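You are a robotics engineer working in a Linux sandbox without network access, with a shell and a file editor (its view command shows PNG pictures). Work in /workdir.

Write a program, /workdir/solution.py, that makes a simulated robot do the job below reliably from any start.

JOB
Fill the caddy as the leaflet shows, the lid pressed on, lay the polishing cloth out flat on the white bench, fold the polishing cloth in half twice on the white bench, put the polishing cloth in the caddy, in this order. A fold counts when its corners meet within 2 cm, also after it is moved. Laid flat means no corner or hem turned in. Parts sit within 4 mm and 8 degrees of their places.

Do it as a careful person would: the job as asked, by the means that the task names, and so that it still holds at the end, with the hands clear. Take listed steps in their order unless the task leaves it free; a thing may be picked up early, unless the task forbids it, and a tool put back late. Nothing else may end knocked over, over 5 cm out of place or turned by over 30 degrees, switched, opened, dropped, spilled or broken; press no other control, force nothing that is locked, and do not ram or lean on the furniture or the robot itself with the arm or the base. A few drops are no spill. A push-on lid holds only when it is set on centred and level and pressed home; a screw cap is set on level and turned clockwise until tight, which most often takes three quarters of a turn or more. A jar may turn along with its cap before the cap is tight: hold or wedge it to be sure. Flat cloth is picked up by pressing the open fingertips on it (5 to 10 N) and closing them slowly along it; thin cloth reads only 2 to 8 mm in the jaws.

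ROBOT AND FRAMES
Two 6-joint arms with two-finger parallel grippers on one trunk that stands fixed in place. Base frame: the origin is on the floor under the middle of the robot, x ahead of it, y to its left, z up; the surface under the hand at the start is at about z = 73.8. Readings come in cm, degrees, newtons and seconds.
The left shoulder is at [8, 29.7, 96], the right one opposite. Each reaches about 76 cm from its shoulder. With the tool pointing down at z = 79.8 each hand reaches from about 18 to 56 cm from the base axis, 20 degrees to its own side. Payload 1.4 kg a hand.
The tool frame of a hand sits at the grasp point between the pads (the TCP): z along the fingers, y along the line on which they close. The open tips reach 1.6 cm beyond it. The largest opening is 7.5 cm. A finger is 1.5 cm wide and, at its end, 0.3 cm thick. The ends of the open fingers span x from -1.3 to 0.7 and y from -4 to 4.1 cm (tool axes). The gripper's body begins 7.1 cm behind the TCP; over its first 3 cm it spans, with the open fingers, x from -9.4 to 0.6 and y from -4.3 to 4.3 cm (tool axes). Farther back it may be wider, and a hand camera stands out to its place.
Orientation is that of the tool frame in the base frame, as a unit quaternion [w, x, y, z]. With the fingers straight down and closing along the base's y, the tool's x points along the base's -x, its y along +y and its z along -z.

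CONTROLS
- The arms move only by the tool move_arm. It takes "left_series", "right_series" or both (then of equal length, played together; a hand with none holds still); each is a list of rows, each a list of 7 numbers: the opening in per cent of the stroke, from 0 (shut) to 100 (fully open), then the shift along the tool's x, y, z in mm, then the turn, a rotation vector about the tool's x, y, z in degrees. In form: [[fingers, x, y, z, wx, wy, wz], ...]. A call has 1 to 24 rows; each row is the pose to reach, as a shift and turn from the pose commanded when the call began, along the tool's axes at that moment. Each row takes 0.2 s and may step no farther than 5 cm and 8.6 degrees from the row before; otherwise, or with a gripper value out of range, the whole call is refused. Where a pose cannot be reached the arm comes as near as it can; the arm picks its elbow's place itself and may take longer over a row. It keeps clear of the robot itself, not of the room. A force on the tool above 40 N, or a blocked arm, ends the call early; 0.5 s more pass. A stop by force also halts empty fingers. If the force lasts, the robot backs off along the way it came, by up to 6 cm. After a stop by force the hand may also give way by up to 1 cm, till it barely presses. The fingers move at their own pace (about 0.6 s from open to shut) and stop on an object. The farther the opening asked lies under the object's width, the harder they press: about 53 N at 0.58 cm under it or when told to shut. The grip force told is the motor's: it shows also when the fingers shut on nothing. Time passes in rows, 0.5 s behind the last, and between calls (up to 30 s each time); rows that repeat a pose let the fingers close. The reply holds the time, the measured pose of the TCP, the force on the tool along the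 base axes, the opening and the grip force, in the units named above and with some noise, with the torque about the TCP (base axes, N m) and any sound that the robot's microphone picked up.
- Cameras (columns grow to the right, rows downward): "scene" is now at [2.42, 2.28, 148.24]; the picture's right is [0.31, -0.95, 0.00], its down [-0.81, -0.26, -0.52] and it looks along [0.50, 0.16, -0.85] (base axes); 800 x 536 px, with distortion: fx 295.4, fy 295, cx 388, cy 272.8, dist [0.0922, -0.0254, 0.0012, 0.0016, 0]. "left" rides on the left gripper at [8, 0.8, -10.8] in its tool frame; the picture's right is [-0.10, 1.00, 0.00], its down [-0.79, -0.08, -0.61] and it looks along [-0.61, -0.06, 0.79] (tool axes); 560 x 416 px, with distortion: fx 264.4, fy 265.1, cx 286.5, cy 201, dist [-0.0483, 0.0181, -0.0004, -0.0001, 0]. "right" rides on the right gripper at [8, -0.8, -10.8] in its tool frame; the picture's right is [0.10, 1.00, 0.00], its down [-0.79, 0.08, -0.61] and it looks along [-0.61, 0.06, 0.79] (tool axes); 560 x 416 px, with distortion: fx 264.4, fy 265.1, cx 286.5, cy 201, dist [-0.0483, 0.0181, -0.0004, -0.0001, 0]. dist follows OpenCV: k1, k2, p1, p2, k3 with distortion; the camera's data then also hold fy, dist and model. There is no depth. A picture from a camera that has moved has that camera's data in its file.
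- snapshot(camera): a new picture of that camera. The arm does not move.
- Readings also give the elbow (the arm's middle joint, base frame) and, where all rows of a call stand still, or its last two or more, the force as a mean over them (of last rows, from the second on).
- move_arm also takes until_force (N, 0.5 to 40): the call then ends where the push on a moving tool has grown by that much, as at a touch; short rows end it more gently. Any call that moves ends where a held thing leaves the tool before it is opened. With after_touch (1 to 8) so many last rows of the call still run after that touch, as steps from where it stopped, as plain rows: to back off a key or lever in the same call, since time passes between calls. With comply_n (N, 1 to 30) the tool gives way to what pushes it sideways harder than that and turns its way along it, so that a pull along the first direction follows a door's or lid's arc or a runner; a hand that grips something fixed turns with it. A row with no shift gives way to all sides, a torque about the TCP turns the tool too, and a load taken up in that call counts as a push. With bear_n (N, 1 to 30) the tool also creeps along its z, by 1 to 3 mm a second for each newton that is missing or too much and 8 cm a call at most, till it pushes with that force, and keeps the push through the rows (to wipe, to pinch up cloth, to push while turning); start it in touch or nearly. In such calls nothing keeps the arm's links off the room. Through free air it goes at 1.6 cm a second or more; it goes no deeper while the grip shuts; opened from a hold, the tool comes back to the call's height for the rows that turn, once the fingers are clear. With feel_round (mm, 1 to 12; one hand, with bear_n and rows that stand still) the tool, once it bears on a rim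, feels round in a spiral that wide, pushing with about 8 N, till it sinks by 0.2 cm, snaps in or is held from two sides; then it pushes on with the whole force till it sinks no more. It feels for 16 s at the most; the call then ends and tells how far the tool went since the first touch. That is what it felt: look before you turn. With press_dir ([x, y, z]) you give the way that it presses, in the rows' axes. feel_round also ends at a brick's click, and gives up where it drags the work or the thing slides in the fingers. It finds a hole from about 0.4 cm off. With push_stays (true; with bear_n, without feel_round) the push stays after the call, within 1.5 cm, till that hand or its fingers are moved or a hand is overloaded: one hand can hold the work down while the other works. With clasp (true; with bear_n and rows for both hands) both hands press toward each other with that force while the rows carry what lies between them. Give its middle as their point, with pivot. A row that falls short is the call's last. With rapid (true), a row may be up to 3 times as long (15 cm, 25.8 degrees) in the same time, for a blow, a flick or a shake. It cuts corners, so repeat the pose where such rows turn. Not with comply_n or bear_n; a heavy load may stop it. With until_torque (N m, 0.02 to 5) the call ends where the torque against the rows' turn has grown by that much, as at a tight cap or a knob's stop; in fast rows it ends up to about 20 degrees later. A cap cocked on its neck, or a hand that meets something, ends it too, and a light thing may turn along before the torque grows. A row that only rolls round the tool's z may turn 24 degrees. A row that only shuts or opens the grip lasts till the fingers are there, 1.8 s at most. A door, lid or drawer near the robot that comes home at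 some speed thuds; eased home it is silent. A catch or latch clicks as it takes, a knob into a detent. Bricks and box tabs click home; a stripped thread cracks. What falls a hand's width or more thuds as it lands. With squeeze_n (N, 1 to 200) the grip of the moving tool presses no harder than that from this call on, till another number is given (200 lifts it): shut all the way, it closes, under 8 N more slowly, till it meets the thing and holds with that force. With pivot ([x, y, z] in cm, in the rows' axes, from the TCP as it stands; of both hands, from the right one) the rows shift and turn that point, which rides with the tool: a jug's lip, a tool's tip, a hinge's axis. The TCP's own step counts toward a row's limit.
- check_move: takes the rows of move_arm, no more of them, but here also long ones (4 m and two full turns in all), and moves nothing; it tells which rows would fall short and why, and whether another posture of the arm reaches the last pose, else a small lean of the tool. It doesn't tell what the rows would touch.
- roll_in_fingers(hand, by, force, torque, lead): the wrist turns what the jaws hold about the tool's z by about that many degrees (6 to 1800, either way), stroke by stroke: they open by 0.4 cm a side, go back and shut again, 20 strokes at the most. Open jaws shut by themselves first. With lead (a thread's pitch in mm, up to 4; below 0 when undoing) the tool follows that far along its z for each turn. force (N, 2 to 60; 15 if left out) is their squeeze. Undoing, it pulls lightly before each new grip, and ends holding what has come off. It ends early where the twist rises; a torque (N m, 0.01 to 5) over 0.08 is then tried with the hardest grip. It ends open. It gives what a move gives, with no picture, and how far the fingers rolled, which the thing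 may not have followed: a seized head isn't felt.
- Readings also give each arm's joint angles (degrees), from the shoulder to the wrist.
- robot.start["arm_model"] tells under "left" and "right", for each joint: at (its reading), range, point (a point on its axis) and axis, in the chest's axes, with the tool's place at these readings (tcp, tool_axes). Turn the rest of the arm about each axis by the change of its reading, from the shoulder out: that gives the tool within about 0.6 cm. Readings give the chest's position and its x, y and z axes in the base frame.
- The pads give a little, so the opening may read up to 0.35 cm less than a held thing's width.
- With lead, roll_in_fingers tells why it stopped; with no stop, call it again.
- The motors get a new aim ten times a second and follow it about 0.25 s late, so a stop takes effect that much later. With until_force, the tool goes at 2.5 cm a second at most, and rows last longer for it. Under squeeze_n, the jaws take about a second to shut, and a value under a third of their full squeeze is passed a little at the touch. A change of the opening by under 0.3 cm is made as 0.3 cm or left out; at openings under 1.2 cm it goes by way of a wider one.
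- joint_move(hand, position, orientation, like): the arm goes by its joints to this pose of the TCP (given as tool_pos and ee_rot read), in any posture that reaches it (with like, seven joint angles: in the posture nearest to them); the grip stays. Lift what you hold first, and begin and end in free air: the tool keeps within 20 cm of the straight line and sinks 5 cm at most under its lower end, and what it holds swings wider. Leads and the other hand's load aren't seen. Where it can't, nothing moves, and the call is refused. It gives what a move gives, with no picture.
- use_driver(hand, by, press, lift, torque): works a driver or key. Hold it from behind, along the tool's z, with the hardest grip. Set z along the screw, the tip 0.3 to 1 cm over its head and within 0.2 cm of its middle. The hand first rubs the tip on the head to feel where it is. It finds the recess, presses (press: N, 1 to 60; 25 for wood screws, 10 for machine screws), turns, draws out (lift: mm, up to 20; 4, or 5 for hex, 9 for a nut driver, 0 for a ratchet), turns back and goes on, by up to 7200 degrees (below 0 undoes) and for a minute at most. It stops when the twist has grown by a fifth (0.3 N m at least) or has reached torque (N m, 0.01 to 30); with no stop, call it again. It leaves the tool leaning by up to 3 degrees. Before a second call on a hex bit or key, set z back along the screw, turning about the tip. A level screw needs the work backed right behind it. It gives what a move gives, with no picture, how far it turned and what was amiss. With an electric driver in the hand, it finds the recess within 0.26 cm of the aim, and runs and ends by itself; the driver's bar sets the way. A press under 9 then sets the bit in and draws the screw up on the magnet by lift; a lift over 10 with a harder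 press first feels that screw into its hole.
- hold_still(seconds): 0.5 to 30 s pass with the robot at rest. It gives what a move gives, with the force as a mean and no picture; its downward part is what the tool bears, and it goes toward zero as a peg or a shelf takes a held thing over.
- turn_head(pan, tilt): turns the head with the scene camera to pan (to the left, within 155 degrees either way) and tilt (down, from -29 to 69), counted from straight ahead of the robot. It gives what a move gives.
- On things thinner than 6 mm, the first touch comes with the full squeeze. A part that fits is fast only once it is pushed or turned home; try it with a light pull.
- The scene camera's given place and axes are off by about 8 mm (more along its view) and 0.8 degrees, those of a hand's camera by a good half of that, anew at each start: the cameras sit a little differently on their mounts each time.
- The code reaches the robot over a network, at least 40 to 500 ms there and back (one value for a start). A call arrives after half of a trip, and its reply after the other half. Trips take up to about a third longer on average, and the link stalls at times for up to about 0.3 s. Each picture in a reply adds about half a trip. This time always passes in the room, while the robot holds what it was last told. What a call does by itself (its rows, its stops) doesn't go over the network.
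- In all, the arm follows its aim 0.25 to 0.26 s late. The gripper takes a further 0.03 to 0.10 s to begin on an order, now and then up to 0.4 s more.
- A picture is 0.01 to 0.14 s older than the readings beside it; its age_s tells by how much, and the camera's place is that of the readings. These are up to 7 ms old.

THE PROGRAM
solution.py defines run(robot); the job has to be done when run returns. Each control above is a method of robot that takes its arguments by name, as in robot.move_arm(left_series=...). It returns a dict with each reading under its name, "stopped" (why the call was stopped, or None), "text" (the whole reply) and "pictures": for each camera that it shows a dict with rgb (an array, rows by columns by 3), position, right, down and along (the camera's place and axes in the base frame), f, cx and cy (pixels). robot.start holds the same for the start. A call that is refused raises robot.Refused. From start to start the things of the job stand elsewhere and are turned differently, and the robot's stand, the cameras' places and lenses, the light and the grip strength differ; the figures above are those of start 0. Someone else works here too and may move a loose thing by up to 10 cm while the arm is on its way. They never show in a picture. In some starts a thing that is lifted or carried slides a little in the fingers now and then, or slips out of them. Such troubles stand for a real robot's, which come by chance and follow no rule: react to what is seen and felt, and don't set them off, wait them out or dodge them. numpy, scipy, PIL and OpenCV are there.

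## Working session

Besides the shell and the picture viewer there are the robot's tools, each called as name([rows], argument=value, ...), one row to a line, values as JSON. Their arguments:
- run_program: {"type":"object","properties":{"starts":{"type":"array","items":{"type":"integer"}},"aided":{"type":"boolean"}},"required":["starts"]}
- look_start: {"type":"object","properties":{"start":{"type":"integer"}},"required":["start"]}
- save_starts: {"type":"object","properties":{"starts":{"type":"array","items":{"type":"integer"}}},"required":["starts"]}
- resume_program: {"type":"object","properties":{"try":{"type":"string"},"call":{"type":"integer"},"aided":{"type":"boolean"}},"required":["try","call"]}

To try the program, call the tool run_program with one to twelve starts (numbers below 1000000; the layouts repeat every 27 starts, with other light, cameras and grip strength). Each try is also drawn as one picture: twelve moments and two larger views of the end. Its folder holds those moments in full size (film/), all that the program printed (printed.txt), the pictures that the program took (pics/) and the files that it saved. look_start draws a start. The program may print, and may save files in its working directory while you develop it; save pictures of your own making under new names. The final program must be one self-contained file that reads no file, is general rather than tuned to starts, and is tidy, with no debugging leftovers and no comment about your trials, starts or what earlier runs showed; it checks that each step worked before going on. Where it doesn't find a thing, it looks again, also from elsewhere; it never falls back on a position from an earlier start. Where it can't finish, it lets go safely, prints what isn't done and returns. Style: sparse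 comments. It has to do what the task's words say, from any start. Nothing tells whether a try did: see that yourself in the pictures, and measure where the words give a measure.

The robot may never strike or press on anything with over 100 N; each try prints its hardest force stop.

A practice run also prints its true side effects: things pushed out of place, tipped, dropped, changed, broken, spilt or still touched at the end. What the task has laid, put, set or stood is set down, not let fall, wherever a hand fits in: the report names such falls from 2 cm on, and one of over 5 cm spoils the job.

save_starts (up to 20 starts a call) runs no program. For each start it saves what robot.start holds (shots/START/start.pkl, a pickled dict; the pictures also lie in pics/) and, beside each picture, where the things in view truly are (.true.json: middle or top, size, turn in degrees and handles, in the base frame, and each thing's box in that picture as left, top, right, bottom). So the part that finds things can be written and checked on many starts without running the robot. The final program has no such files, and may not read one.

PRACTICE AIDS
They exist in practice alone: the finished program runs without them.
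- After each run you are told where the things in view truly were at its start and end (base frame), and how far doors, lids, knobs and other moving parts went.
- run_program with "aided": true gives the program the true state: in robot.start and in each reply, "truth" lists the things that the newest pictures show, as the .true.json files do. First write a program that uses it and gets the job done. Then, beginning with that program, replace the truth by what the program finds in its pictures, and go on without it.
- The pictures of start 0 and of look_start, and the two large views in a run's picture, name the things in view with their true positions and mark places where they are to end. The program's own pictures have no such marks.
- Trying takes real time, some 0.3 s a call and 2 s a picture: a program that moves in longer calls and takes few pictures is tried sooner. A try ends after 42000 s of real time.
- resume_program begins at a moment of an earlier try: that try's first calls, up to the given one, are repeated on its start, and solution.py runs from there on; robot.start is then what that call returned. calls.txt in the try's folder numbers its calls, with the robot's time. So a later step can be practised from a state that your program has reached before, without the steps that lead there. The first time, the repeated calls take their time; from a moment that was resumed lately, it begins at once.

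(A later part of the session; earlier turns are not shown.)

View /workdir/v/a.png

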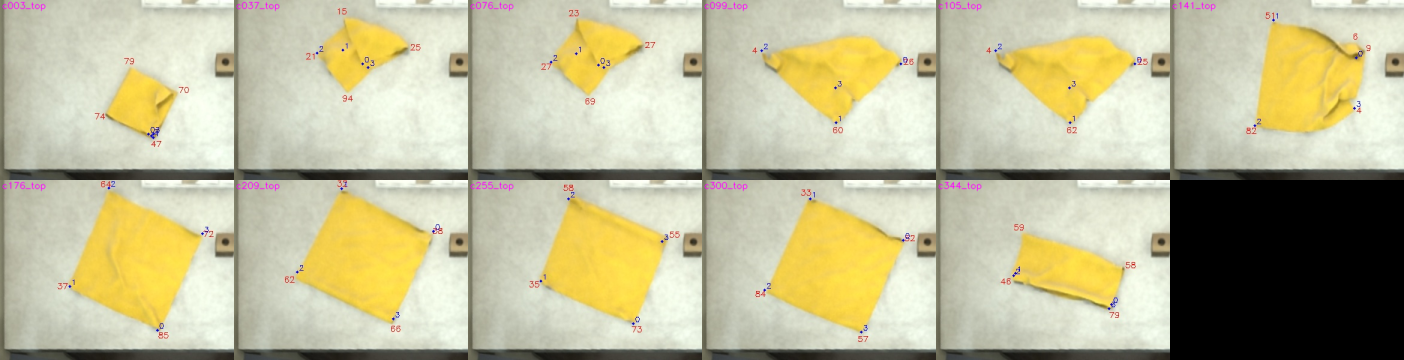

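```bash
cd /workdir/dev && wc -l kin.py view.py shapes.py body.py world.py find.py rig.py parts.py outline.py hands.py cloth.py job.py && cat cloth.py
```

```text
   161 kin.py
    64 view.py
   256 shapes.py
   167 body.py
   182 world.py
   175 find.py
   250 rig.py
   466 parts.py
   162 outline.py
   176 hands.py
   394 cloth.py
    26 job.py
  2479 total


# ---------------------------------------------------------------- laying out and folding

HANG = {1: 46.0, 2: 37.0}
Grip = namedtuple("Grip", "aside bite bank force half lift thick short low")
TIP = Grip(aside=1.0, bite=2.9, bank=0, force=5, half=1.1, lift=0.6, thick=9, short=1.5, low=1.4)
SINGLE = Grip(aside=3.0, bite=2.9, bank=4, force=5, half=1.6, lift=0.8, thick=0.55, short=1.5, low=1.9)
DOUBLE = Grip(aside=6.0, bite=3.3, bank=6, force=7, half=1.8, lift=0.9, thick=0.7, short=1.6, low=2.2)
FOURFOLD = Grip(aside=5.5, bite=3.9, bank=8, force=8, half=1.9, lift=1.0, thick=1.0, short=1.8, low=2.0)
MARGIN = 1.1
ARC = ((16, 10.5, 0), (10.5, 9.3, 0), (5.5, 5.2, 0.6), (1.8, 1.7, 1), (0, 0, 1))
OVER_RIM = ((24, 20, 0), (22, 15, 0), (12, 10.5, 0.3)) + ARC[2:]


class Folder(Pincher):
    def __init__(self, robot):
        super().__init__(robot)
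        self.stance, self.released, self.sides, self.stale = {}, [], [], 0

    # Seeing

    def see_cloth(self):
        """The cloth's outline on the bench, from the head."""
        zone = self.bench @ pose(p=[-12, 0, 0.1])
        self.park(watch=plane_grid(zone @ pose(p=[0, 16, 0]), (22, 30), 4).reshape(-1, 3))
        pan, tilt = self.state["head pan, tilt"]
        for turn in (0, 15, -15):
            if turn:
                self.read(self.robot.turn_head(pan=pan + turn, tilt=tilt))
            view = self.look()
            for name in ("caddy", "stand"):
                if name not in self.world.on or self.observe(view, name, 0.6) < 0.35:
                    self.track(view, name)
            bare = ~view.hull(apply(inv(view.T) @ self.world.place("caddy"), SHAPES["caddy"].corners), 2)
            outline = Outline(view, zone, (27, 49), bare)
            if outline.area > 30:
                self.heap = heap_points(view, self.bench, bare)
                return outline
        raise Trouble("the cloth wasn't found")

    def close_look(self, hand, point):
        view = self.look(hand)
        for name in ("caddy", "stand"):
            if name in self.world.on and self.in_sight(view, name) > 0.7:
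                self.observe(view, name, 0.65)
        outline = Outline(view, pose(self.bench[:3, :3], self.grounded(point) + UP * 0.15), (20, 20), ~self.cover(view, "bench"))
        dbg("close", self, view, outline)
        return outline

    def grounded(self, point):
        return np.r_[point[:2], self.world.level]

    def crowding(self, points):
        """How badly cloth at these points would lie."""
        inside = apply(inv(self.bench), points)[:, 0].min() + BENCH_HALF[0]
        return (max(0, 4.5 - self.distance(points + UP, ["cloth"]).min()) / 1.5) ** 2 + max(0, 2.5 - inside) ** 2

    def find_site(self):
        """Where to lay the cloth so that each hand reaches two corners; x is the way from the robot."""
        def cost(T):
            total = self.crowding(apply(T, square)) + (heading(T[:3, 0]) / 70) ** 2
            for hand in HANDS:
                corners = apply(T, np.array([[-1, SIDE[hand], 0], [1, SIDE[hand], 0]]) * 13.5)
                far = norm((corners - arm_root(hand)) * LEVEL)
                wall = BENCH_HALF[1] - apply(inv(self.bench), corners)[:, 1]
                total += (np.maximum([(far - 50) / 9, (far - 66) / 1.5, (28 - far) / 4, (16 - wall) / 5], 0) ** 2).sum()
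            return total

        square = plane_grid(pose(), [CLOTH_SIDE / 2] * 2, CLOTH_SIDE / 10).reshape(-1, 3)
        spots = plane_grid(pose(p=[-13, 19, 0]), (6, 12), 1.5).reshape(-1, 3)
        return min((self.bench @ pose(rot_z(turn), spot) for spot in spots for turn in range(-30, 111, 10)), key=cost)

    # Laying out

    def take(self, hand, stance, find, inward, grip):
        """Pinches the cloth where a close look shows it to be. Gives the stance used."""
        self.hover(hand, stance, grip.bite + MARGIN)
        for _ in range(3):
            found = find(self.close_look(hand, stance[:3]))
            if found is None:
                raise Slip("the cloth wasn't where it had been seen")
            self.pinch(hand, found, inward, grip)
            if not self.has_cloth(hand):
                grip = grip._replace(force=grip.force + 2, half=0.7 * grip.half, lift=0.5 * grip.lift)
            elif self.gap(hand) < grip.thick:
                return found
            self.carry({hand: [moved(found, UP * 0.8)]}, 1.0)
            self.jaws(hand, grip.bite + MARGIN)
            self.carry({hand: [drawn_back(found)]})
            self.sync(hand)
        raise Slip("the cloth wasn't gripped")

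    def take_tip(self, hand, stance, tip):
        def find(outline):
            point = outline.tip(tip.point, tip.inward)
            if point is not None:
                return moved(stance, (point - tip.point) * LEVEL)
            return stance if outline.share(stance[:3] + BALL)[1] > 0.3 else None

        self.take(hand, stance, find, tip.inward, TIP)

    def take_hem(self, hand, stance, corner, grip=SINGLE):
        def find(outline):
            found = outline.corner(corner)
            dbg("corner", self, outline, corner, found)
            return found and gone_along(stance, corner, found)

        return self.take(hand, stance, find, corner.inward, grip)

    def tip_stances(self, tips):
        """For pinching tips of the cloth. Two hands close across the line between them."""
        between, stances = np.mean([tip.point for tip in tips.values()], 0), {}
        for hand, tip in tips.items():
            along = unit(between - tip.point) if len(tips) == 2 else tip.inward
            bite = tip.inward * 0.8 + along * 0.9 if tip.square > 0.3 and len(tips) == 2 else tip.inward * 1.7
            stances[hand] = stance_at(self.grounded(tip.point + bite), heading(along))
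        return stances

    def hem_stance(self, corner, grip=SINGLE):
        """For pinching across a hem; banked, so that the outer finger gets under it."""
        point = self.grounded(corner.at(grip.aside, (grip.bite - MARGIN) / 2))
        return stance_at(point, heading(corner.along), bank=grip.bank * left_of(corner.along) @ corner.inward)

    def lift_ways(self, starts, middle):
        """Ways from these stances up to over the site, and down again there."""
        between = np.mean([start[:3] for start in starts.values()], 0)
        turn = wrap(heading(self.site[:3, 1]) - heading(starts["left"][:3] - between)) if len(starts) == 2 else 0.0
        stages = ((between, 0, 0), (0.5 * (between + middle), 20, 0.3),
                  (self.site[:3, 3], HANG[len(starts)], 1), (self.site[:3, 3], 1, 1))
        return {hand: [stance_at(self.grounded(at) + UP * height + rot_z(share * turn) @ (start[:3] - between), start[3] + share * turn)
                       for at, height, share in stages] for hand, start in starts.items()}

    def hem_ways(self, corners, middle):
        return self.choose(self.lift_ways({hand: self.hem_stance(corners[hand]) for hand in HANDS}, middle), 24, flip=0.5)

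    def best_hold(self, outline, luck):
        """What to lift the cloth by: best of all two free corners with a straight hem between them, else tips."""
        tips = [tip for tip in outline.vertices() if apply(inv(self.bench), tip.point + tip.inward * 1.9)[0] > 0.5 - BENCH_HALF[0]]
        worth, middle = {}, outline.points.mean(0)
        for tip in tips:
            before = [square for point, square in self.released if norm((point - tip.point) * LEVEL) < 7]
            tip.square = max([tip.square] + [0.6 * square for square in before])
            worth[tip] = min(tip.square, 0.6) - (0.3 + 0.4 * self.stale) * bool(before) + luck()
        holds = [(worth[tip] - 0.6, {hand: tip}) for tip in tips for hand in HANDS]
        for a, b in itertools.permutations(tips, 2):
            span, bulge = norm(a.point - b.point) / CLOTH_SIDE, outline.bulge(a, b)
            hem = min(span, 1) * (0.5 + min(max(a.square, b.square), 0.6)) / (1 + (bulge / 1.5) ** 2)
            if span > 0.4:
                holds.append((worth[a] + worth[b] + (hem if span < 1.07 else -1.0), {"left": a, "right": b}))
            if 0.9 < span < 1.07 and bulge < 1.5 and min(a.square, b.square) > 0.14:
                holds.append((holds[-1][0] + 0.5, {"left": a.corner(b), "right": b.corner(a)}))
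        best = (-np.inf, None, None)
        for value, hold in sorted(holds, key=lambda entry: -entry[0]):
            if value > best[0]:
                if isinstance(hold.get("left"), Corner):
                    cost, ways = self.hem_ways(hold, middle)
                else:
                    cost, ways = self.choose(self.lift_ways(self.tip_stances(hold), middle), 80, flip=0.5)
                dbg("hold", self, value, cost, hold)
                if value - 0.25 * cost > best[0]:
                    best = (value - 0.25 * cost, hold, ways)
        if best[1] is None:
            raise Trouble("no hand reaches the cloth")
        return best[1:]

    def span(self):
        return norm(self.stance["left"][:3] - self.stance["right"][:3])

    def stretch(self):
        """Moves the hands apart till the cloth holds them back."""
        def spans():
            return self.span(), norm(self.tips("left") - self.tips("right"))

        def widen(by):
            self.carry({hand: [moved(self.stance[hand], self.site[:3, 1] * SIDE[hand] * by / 2)] for hand in HANDS})

        asked, got = spans()
        while asked - got < 1.7 and got < 41 and all(map(self.has_cloth, HANDS)):
            widen(1.6)
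            asked, got = spans()
        dbg("stretch", self, asked, got)
        widen(got + 0.7 - asked)

    def plan_trail(self, turns, runs, half, grip, ending):
        """The best way to lower the hanging cloth while drawing it along, so that it trails out flat.

        Gives the ways, which go on as the ending says, and the corner that will lie behind each hand."""
        hands = [hand for hand in HANDS if self.has_cloth(hand)]
        across, trials = self.site[:3, 1], []
        drop = HANG[len(hands)] - 9
        for turn, aside, run, drag in itertools.product(turns, (0, 3, -3, 6, -6), runs, (10, 6, 2)):
            way = rot_z(turn) @ self.site[:3, 0]
            middle = self.site[:3, 3] + way * run + across * aside
            strip = plane_grid(pose(rot_z(heading(way)), middle), half, 1)
            cost = self.crowding(strip.reshape(-1, 3)) + max(0, 2 - self.distance(strip[0] - way * drag + UP, ["cloth"]).min())
            cost += (aside / 4) ** 2 + (3 * run / np.ptp(runs)) ** 2 - 2 * abs(way @ across) - drag / 2
            trials.append((cost, way, middle - way * half[0], drag))
        best = (np.inf,)
        for cost, way, hem, drag in sorted(trials, key=lambda trial: trial[0]):
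            if cost + 3 < best[0]:
                ways, corners = {}, {}
                for hand in hands:
                    out = across * SIDE[hand] * (len(hands) - 1)
                    corners[hand] = Corner(hem + out * half[1], -out, way)
                    azimuth, tilt = self.stance[hand][3:5]
                    azimuth += wrap(heading(way) + 90 - azimuth, 180)
                    ways[hand] = [stance_at(corners[hand].at(grip.aside, -x * drag, drop + z), azimuth, tilt) for x, z in ((1, 4), (0.1, -0.5))]
                    ways[hand] += ending(corners[hand], azimuth)
                strain, ways = self.choose(ways, 24 if grip.bank else 80, pinching=False)
                best = min(best, (cost + strain, ways, corners), key=lambda plan: plan[0])
        if np.isinf(best[0]):
            raise Slip("there is no way to lay the cloth")
        dbg("lay", self, *best[:2])
        return best[1:]

    def settle(self, ways):
        """Goes to the start of the ways and lets the hanging cloth swing out."""
        self.carry({hand: way[:1] for hand, way in ways.items()}, 1.2, free=True)
        self.read(self.robot.hold_still(seconds=2.5))

    def onto(self, corner, grip, azimuth, course):
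        """The way on which a held hem comes down onto a corner, with the fingers pointing ever more toward the cloth."""
        bank = BANK * np.sign(left_of(toward(azimuth)) @ corner.inward * grip.bank)
        return [stance_at(corner.at(grip.aside, grip.short + back, grip.low + z), azimuth, bank=bank * share) for back, z, share in course]

    def lay(self, hands, turns, grip):
        def ending(corner, azimuth):
            return self.onto(Corner(corner.at(0, length), corner.along, -corner.inward), grip, azimuth, ((6, 3.5, 0.7), (0, 0, 1)))

        length = HANG[len(hands)] - 7
        width = self.span() + 2 * grip.aside if len(hands) == 2 else 12.0
        ways, corners = self.plan_trail(turns, (0, -3, -6), (length / 2, width / 2), grip, ending)
        self.settle(ways)
        self.carry({hand: way[1:] for hand, way in ways.items()})
        self.let_go(hands, corners[hands[0]].inward)
        return {hand: way[-1, :3] for hand, way in ways.items()}

    def spread(self, outline, luck):
        """Lifts the cloth by one or two tips and lays it down again, more open than before."""
        hold, ways = self.best_hold(outline, luck)
        by_hem = isinstance(hold.get("left"), Corner)
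        squares = {hand: 0.6 if by_hem else tip.square for hand, tip in hold.items()}
        self.released = [(tip.point, 0.0) for tip in hold.values()]
        for hand in sorted(hold, key=lambda hand: -squares[hand]):
            (self.take_hem if by_hem else self.take_tip)(hand, ways[hand][0], hold[hand])
        self.carry({hand: way[1:3] for hand, way in ways.items()})
        if len(hold) == 2:
            self.stretch()
        hands = [hand for hand in hold if self.has_cloth(hand)]
        if not hands:
            raise Slip("the cloth has slipped")
        self.park([hand for hand in hold if hand not in hands])
        if len(hands) == 2:
            ends = self.lay(hands, (0, 180), SINGLE if by_hem else TIP)
        else:
            ends = self.lay(hands, range(0, 360, 30), TIP)
        self.released = [(ends[hand], squares[hand]) for hand in hands]

    # Folding

    def take_layers(self, hand, way, corner, grip):
        """Lifts a hem of the folded cloth and sees that no layer stays behind."""
        start = self.take_hem(hand, way[0], corner, grip)
        corner = Corner(corner.point + start[:3] - way[0, :3], corner.along, corner.inward)
        self.carry({hand: [way[1] + start - way[0]]}, 1.5, free=True)
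        dbg("down", self, {hand: corner})
        stayed = self.close_look(hand, corner.point).share(np.array([corner.at(a, b) for a in range(9) for b in (0.5, 1.5, 2.5)]))
        dbg("stayed", self, stayed)
        if stayed[1] > 0.2 or not self.has_cloth(hand):
            self.carry({hand: [moved(start, UP * 1.5)]}, 1.5)
            self.let_go([hand], -corner.inward)
            raise Slip("a layer of the cloth stayed behind")

    def close_fold(self, ways, mates):
        """Lays the held hem on the corners that it is to meet, as the hands see them."""
        self.carry({hand: way[1:-3] for hand, way in ways.items()}, 1.5, free=True)
        for stage in (slice(-3, -2), slice(-2, None)):
            for hand, way in ways.items():
                outline = self.close_look(hand, mates[hand].point)
                found = outline.corner(mates[hand])
                dbg("corner", self, outline, mates[hand], found)
                if found:
                    way[:], mates[hand] = [gone_along(stance, mates[hand], found) for stance in way], found
            if len(ways) == 2:
                between = ways["left"][:, :3] - ways["right"][:, :3]
                for hand in HANDS:
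                    ways[hand][stage, :3] += SIDE[hand] * (unit(between) * self.span() - between)[stage] / 2
            self.carry({hand: way[stage] for hand, way in ways.items()}, 1.2, free=True)
        self.carry({hand: way[-1:] for hand, way in ways.items()}, free=True)
        dbg("down", self, mates)
        self.let_go(list(ways), -mates[hand].inward)
        dbg("down", self, None)

    def first_fold(self, outline):
        """Lifts the cloth by a hem, trails half of it out and comes back. Gives the side on which the hems meet."""
        def ending(corner, azimuth):
            return self.onto(corner, SINGLE, azimuth, ((19, 10.5, 0),) + ARC)

        holds = [dict(zip(HANDS, sorted(ends, key=lambda end: -end.point @ self.site[:3, 1]))) for ends in outline.hems()]
        cost, ways, corners = min(((*self.hem_ways(hold, outline.points.mean(0)), hold) for hold in holds), key=lambda plan: plan[0])
        if np.isinf(cost):
            raise Blocked("the cloth lies badly for folding")
        dbg("lay", self, cost, ways)
        for hand in HANDS:
            self.take_hem(hand, ways[hand][0], corners[hand])
        self.carry({hand: way[1:3] for hand, way in ways.items()})
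        self.stretch()
        if not all(map(self.has_cloth, HANDS)):
            raise Slip("the cloth has slipped")
        ways, mates = self.plan_trail((0, 180), range(-9, 12, 3), (8, self.span() / 2 + SINGLE.aside - 0.4), SINGLE, ending)
        self.settle(ways)
        self.close_fold(ways, mates)
        return -mates["left"].inward

    def second_fold(self, outline, side):
        """Turns one end of the doubled cloth over onto the other. Gives the side on which they meet."""
        ends, best = [end.turned() for end in outline.hem(side)], (np.inf,)
        for hand, (corner, mate) in itertools.product(HANDS, (ends, ends[::-1])):
            start = self.hem_stance(corner, DOUBLE)
            way = [start, moved(start, corner.inward * 8 + UP * 8)] + self.onto(mate, DOUBLE, start[3], ARC)
            cost, ways = self.choose({hand: way}, 16, flip=0.5)
            cost += (max(0, norm((mate.point - arm_root("right")) * LEVEL) - 50) / 8) ** 2
            best = min(best, (cost, ways, hand, corner, mate), key=lambda plan: plan[0])
        if np.isinf(best[0]):
            raise Blocked("the cloth lies badly for folding")
        dbg("lay", self, *best[:2])
        _, ways, hand, corner, mate = best
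        self.take_layers(hand, ways[hand], corner, DOUBLE)
        self.close_fold(ways, {hand: mate})
        return corner.inward

    def stow(self, outline, sides):
        """Carries the folded cloth by its loose hems and trails it over the rim into the tray."""
        def path(corner, sense):
            caddy, start = self.world.place("caddy"), self.hem_stance(corner, FOURFOLD)
            turn = wrap(heading(caddy[:3, 0] * sense) - heading(corner.inward))
            along, inward = np.array([corner.along, corner.inward]) @ rot_z(turn).T
            place = Corner(apply(caddy, TRAY_MIDDLE) - (along + inward) * CLOTH_SIDE / 4, along, inward)
            lift = [moved(start, corner.inward * ahead + UP * z) for ahead, z in ((0, 0), (6, 7), (8, 22))]
            return lift + self.onto(place, FOURFOLD, start[3] + turn, OVER_RIM)

        best = (np.inf,)
        for hand, (side, other), sense in itertools.product(HANDS, (sides, sides[::-1]), (1, -1)):
            corner = max(outline.hem(side), key=lambda end: end.point @ other)
            cost, ways = self.choose({hand: path(corner, sense)}, 16, flip=0.5)
            best = min(best, (cost, ways, hand, corner, sense), key=lambda plan: plan[0])
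        if np.isinf(best[0]):
            raise Blocked("the folded cloth can't be brought to the caddy")
        dbg("lay", self, *best[:2])
        _, ways, hand, corner, sense = best
        way = ways[hand]
        self.take_layers(hand, way, corner, FOURFOLD)
        self.carry({hand: way[2:4]}, 1.5, free=True)
        view = self.look(hand)
        if not self.see_seat(view, None) and not self.track(view, "caddy"):
            self.track(self.look(), "caddy")
        dbg("down", self, {hand: corner})
        way[:, :3] = np.array(path(corner, sense))[:, :3]
        self.carry({hand: way[3:]}, 1.2, free=True)
        dbg("down", self, None)
        self.let_go([hand], unit((way[-1] - way[-2])[:3] * LEVEL))
        dbg("down", self, None)

    def put_down(self):
        """After a mishap: lowers what the hands hold of the cloth onto the bench."""
        hands = [hand for hand in HANDS if self.has_cloth(hand)]
        if hands:
            self.carry({hand: [np.r_[self.grounded(self.stance[hand]) + UP * 1.5, self.stance[hand][3:]]] for hand in hands})
            self.let_go(hands, np.zeros(3))

    def pack_cloth(self):
        """Takes the cloth on, step by step, from whatever state it is seen in."""
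        sides, lays, area, astray, dice = self.sides, 0, 0.0, False, np.random.default_rng(0)
        for _ in range(40):
            outline = self.see_cloth()
            dbg("cloth", self, outline, sides)
            while sides and outline.flaw(sides) > 1:
                sides.pop()
            self.site = self.find_site()
            try:
                if astray or (not sides and outline.flaw(sides) > 1 + 0.03 * lays):
                    sides[:], lays, astray = [], lays + 1, False
                    self.stale, area = (self.stale + 1) * (abs(outline.area - area) < 40), outline.area
                    self.spread(outline, lambda: dice.normal(0, 0.03 + 0.06 * self.stale))
                elif len(sides) < 2:
                    sides.append(self.second_fold(outline, sides[0]) if sides else self.first_fold(outline))
                else:
                    return self.stow(outline, sides)
            except Slip as slip:
                dbg("slip", self, slip)
                astray = isinstance(slip, Blocked)
                self.put_down()
        raise Trouble("the cloth isn't folded")
```

```bash
cd /workdir/dev && cat hands.py job.py
```

```text
# ---------------------------------------------------------------- pinching and carrying cloth

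PINCH_TILTS = (0, 12, -12, 24, 35, -24, 46, -35)
LEAST_GAP = 0.07
BANK = 50


def lowest_tip(R):
    """From the TCP to where the shut fingers would touch the bench."""
    tips = FINGER_OUTLINE[2:5] * [1, 0, 1] @ R.T
    weight = np.exp((tips[:, 2].min() - tips[:, 2]) / 0.25)
    return np.r_[(weight @ tips / weight.sum())[:2], tips[:, 2].min()]


def stance_at(point, azimuth, tilt=0.0, bank=0.0):
    return np.r_[point, azimuth, tilt, bank]


def moved(stance, shift):
    return np.r_[stance[:3] + shift, stance[3:]]


def gone_along(stance, corner, found):
    """The stance, gone along with a corner to where that was found."""
    offset = stance[:3] - corner.point
    return moved(stance, (found.at(offset @ corner.along, offset @ corner.inward) - stance[:3]) * LEVEL)


def drawn_back(stance):
    """From where the hand's camera has the spot in view."""
    return moved(stance, (UP - toward(stance[3]) * np.tan(np.radians(max(stance[4], 0)))) * 5.5)


def arm_balls(hand, q):
    centres, radii = limb_balls(hand, q)
    return np.c_[np.vstack([centres, apply(fk(hand, q), [[-4.4, 0, -8], [-1, 0, -2]])]), np.r_[radii, 5.5, 2.5]]


def apart(a, b):
    return (spatial.distance.cdist(a[:, :3], b[:, :3]) - a[:, 3:] - b[:, 3]).min()


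class Pincher(Packer):
    """Works with stances: the fingertips' place, then the tool's azimuth, tilt and bank."""

    def reach(self, hand, stance):
        """Joint readings for a stance, and how far the fingers have to lean outward to get there."""
        ahead = heading(stance[:3] - arm_root(hand))
        axes = rot_z(np.clip(stance[3] - ahead, -118, 118)) @ rot_x(stance[5]) @ tool_axes(0, stance[4])

        def leaning(lean):
            R = rot_z(ahead) @ rot_y(-lean) @ axes
            T = pose(R, stance[:3] - lowest_tip(R))
            q = self.solve(hand, T, False)
            slack = np.minimum(q - JOINT_MIN - [0, 0, 7, 0, 0, 0], JOINT_MAX - q)[1:5].min()
            return q, 0.0 if slack > 2.5 else 0.01 + norm((self.world.tool(hand, q) - T)[:3, 3])

        misses = {}
        for lean in range(0, 100, 8):
            q, misses[lean] = leaning(lean)
            if not misses[lean]:
                for less in (4, 2, 1) if lean else ():
                    nearer, miss = leaning(lean - less)
                    q, lean = (q, lean) if miss else (nearer, lean - less)
                return q, lean
        lean = min(misses, key=misses.get)
        return leaning(lean)[0], lean if misses[lean] < 0.1 else np.inf

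    def tips(self, hand):
        tool = self.tool(hand)
        return tool[:3, 3] + lowest_tip(tool[:3, :3])

    def strain(self, hand, way, pinching):
        """How awkward it is for one arm to pass through these stances, and its joint readings on the way."""
        qs, cost = [], 0.0
        for stance in way:
            q, lean = self.reach(hand, stance)
            low = stance[2] < self.world.level + 2.5
            twisted = max(abs(stance[3] - heading(stance[:3] - arm_root(hand))), abs(q[5]) + 2, 100) - 100
            if np.isinf(lean) or (low and twisted > 17) or (pinching and not qs and lean > 3):
                return np.inf, None
            qs.append(q)
            cost += (lean / (35 if low else 200)) ** 2 + (twisted / (25 if low else 60)) ** 2
        room = self.room(hand, qs, 1.5 if way[-1, 5] else 4.0, skip=[OTHER[hand], "cloth"]).min()
        return cost + 6 * max(0, 1 - room) if room > 0.2 else np.inf, qs

    def choose(self, ways, leeway, pinching=True, flip=0.0):
        """Turns each hand within the leeway, and tilts it, so that its way can be gone. Gives (cost, ways)."""
        found = {}
        for hand, way in ways.items():
            way, found[hand] = np.array(way), []
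            roll = way[0, 3] - heading(way[0, :3] - arm_root(hand))
            trials = [(2 * (off / leeway) ** 2 + ((tilt - way[0, 4]) / 45) ** 2 + flip * turn / 180 + 8 * (1 - bank / BANK) ** 1.5,
                       off, turn, tilt, bank)
                      for off in np.linspace(-leeway, leeway, 9 if leeway > 30 else 5) for turn in (0, 180)[:1 + pinching]
                      for tilt in PINCH_TILTS for bank in (BANK, 40, 30, 15)[:4 if way[-1, 5] else 1]]
            for cost, off, turn, tilt, bank in sorted(trials):
                azimuths = way[:, 3] + (wrap(roll + off + turn) - roll if pinching else off)
                trial = np.c_[way[:, :3], azimuths, [tilt] * len(way), np.clip(way[:, 5], -bank, bank) * (-1 if turn else 1)]
                strain, qs = self.strain(hand, trial, pinching)
                if strain < np.inf:
                    found[hand].append((cost + strain, {hand: trial}, [arm_balls(hand, q) for q in qs]))
                if len(found[hand]) >= 16 * len(ways):
                    break
            if not found[hand]:
                return np.inf, None
        if len(ways) == 1:
            return min(found[hand], key=lambda option: option[0])[:2]
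        best = (np.inf, None)
        for a, b in sorted(itertools.product(*found.values()), key=lambda pair: pair[0][0] + pair[1][0]):
            if a[0] + b[0] < best[0]:
                between = min(map(apart, a[2], b[2]))
                cost = a[0] + b[0] + 0.3 * max(0, 8 - between) ** 2
                if between > 5.6 and cost < best[0]:
                    best = (cost, {**a[1], **b[1]})
        return best

    def carry(self, ways, step=2.0, free=False):
        """Takes the hands together through their stances."""
        rows = {hand: [] for hand in ways}
        for goals in zip(*ways.values()):
            changes = np.array([goal - self.stance[hand] for hand, goal in zip(ways, goals)])
            count = int(max(norm(changes[:, :3]).max() / step, np.abs(changes[:, 3:]).max() / 6)) + 1
            for hand, goal in zip(ways, goals):
                between = np.linspace(self.stance[hand], goal, count + 1)[1:]
                rows[hand] += [(self.reach(hand, stance)[0], self.grip[hand]) for stance in between]
                self.stance[hand] = goal
        for _ in range(3):
            why = self.follow(rows, free)
            if not why or "left the tool" not in why:
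                break
            done = np.argmin(sum(norm(np.array([q for q, _ in rows[hand]]) - self.q[hand]) for hand in ways))
            rows = {hand: series[done:] for hand, series in rows.items()}
        return why

    def hover(self, hand, stance, opening):
        self.stance[hand] = drawn_back(stance)
        if self.travel(hand, self.reach(hand, self.stance[hand])[0], opening):
            raise Slip(f"the {hand} hand didn't get to the cloth")

    def touch(self, hand, stance, force):
        """Sets the fingertips down and presses on."""
        self.carry({hand: [moved(stance, UP * 3), moved(stance, UP * 1.4)]}, 1.2, free=True)
        dbg("touch", self, hand, self.tips(hand) - self.stance[hand][:3])
        if norm((self.tips(hand) - stance[:3]) * LEVEL) > 0.2:
            self.carry({hand: [moved(stance, UP * 1.1)]}, free=True)
        self.carry({hand: [stance]}, 0.5)
        for _ in range(3):
            q = self.reach(hand, stance)[0]
            self.play({hand: [(self.pushing(hand, q, -UP * force), self.grip[hand])] * 2})
            sunk = stance[2] - self.tips(hand)[2]
            if sunk < 0.2:
                break
            stance = moved(stance, -UP * sunk)
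        dbg("touch", self, hand, self.tips(hand) - self.stance[hand][:3])

    def pinch(self, hand, stance, inward, grip):
        """Closes the jaws part way on the bench, so that the cloth's edge rides up the outer finger, and shuts them in the air."""
        self.touch(hand, stance, grip.force)
        self.play({hand: [(self.order[hand], gap) for gap in np.linspace(self.grip[hand], grip.half, 6)[1:]]}, squeeze_n=7)
        dbg("half", self, hand)
        self.carry({hand: [moved(stance, (UP + inward * 0.75) * grip.lift)]}, 1.0)
        self.jaws(hand, 0.0)
        self.carry({hand: [moved(stance, UP * 2 + inward * 1.5)]}, 1.0)
        dbg("pinch", self, hand, self.gap(hand), stance[3:])

    def has_cloth(self, hand):
        return self.grip[hand] == 0 and self.gap(hand) > LEAST_GAP

    def let_go(self, hands, outward):
        """Opens the jaws wide and draws them off the cloth's edge."""
        self.play({hand: [(self.order[hand], 4.0)] * 2 for hand in hands})
        ends = {hand: moved(self.stance[hand], outward * 3.8 + UP * 2.8) for hand in hands}
        self.carry({hand: [end, moved(end, UP * 7)] for hand, end in ends.items()}, 1.0)


# ---------------------------------------------------------------- the job

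def run(robot):
    rig = Folder(robot)
    undone = list(PARTS) + ["cloth"]
    try:
        rig.find_room()
        for hand in HANDS:
            rig.calibrate(hand)
        for name in PARTS:
            rig.fit(name)
            dbg("stage", rig, name)
            undone.remove(name)
        rig.pack_cloth()
        undone.remove("cloth")
    except (Trouble, robot.Refused) as trouble:
        print(f"Stopped, as {trouble}. Not packed: {', '.join(undone)}.")
        with contextlib.suppress(Trouble, robot.Refused):
            for hand in HANDS:
                rig.unload(hand)
            rig.put_down()
    if "bench" in rig.world.slot:
        rig.park()
    dbg("end", rig)
```

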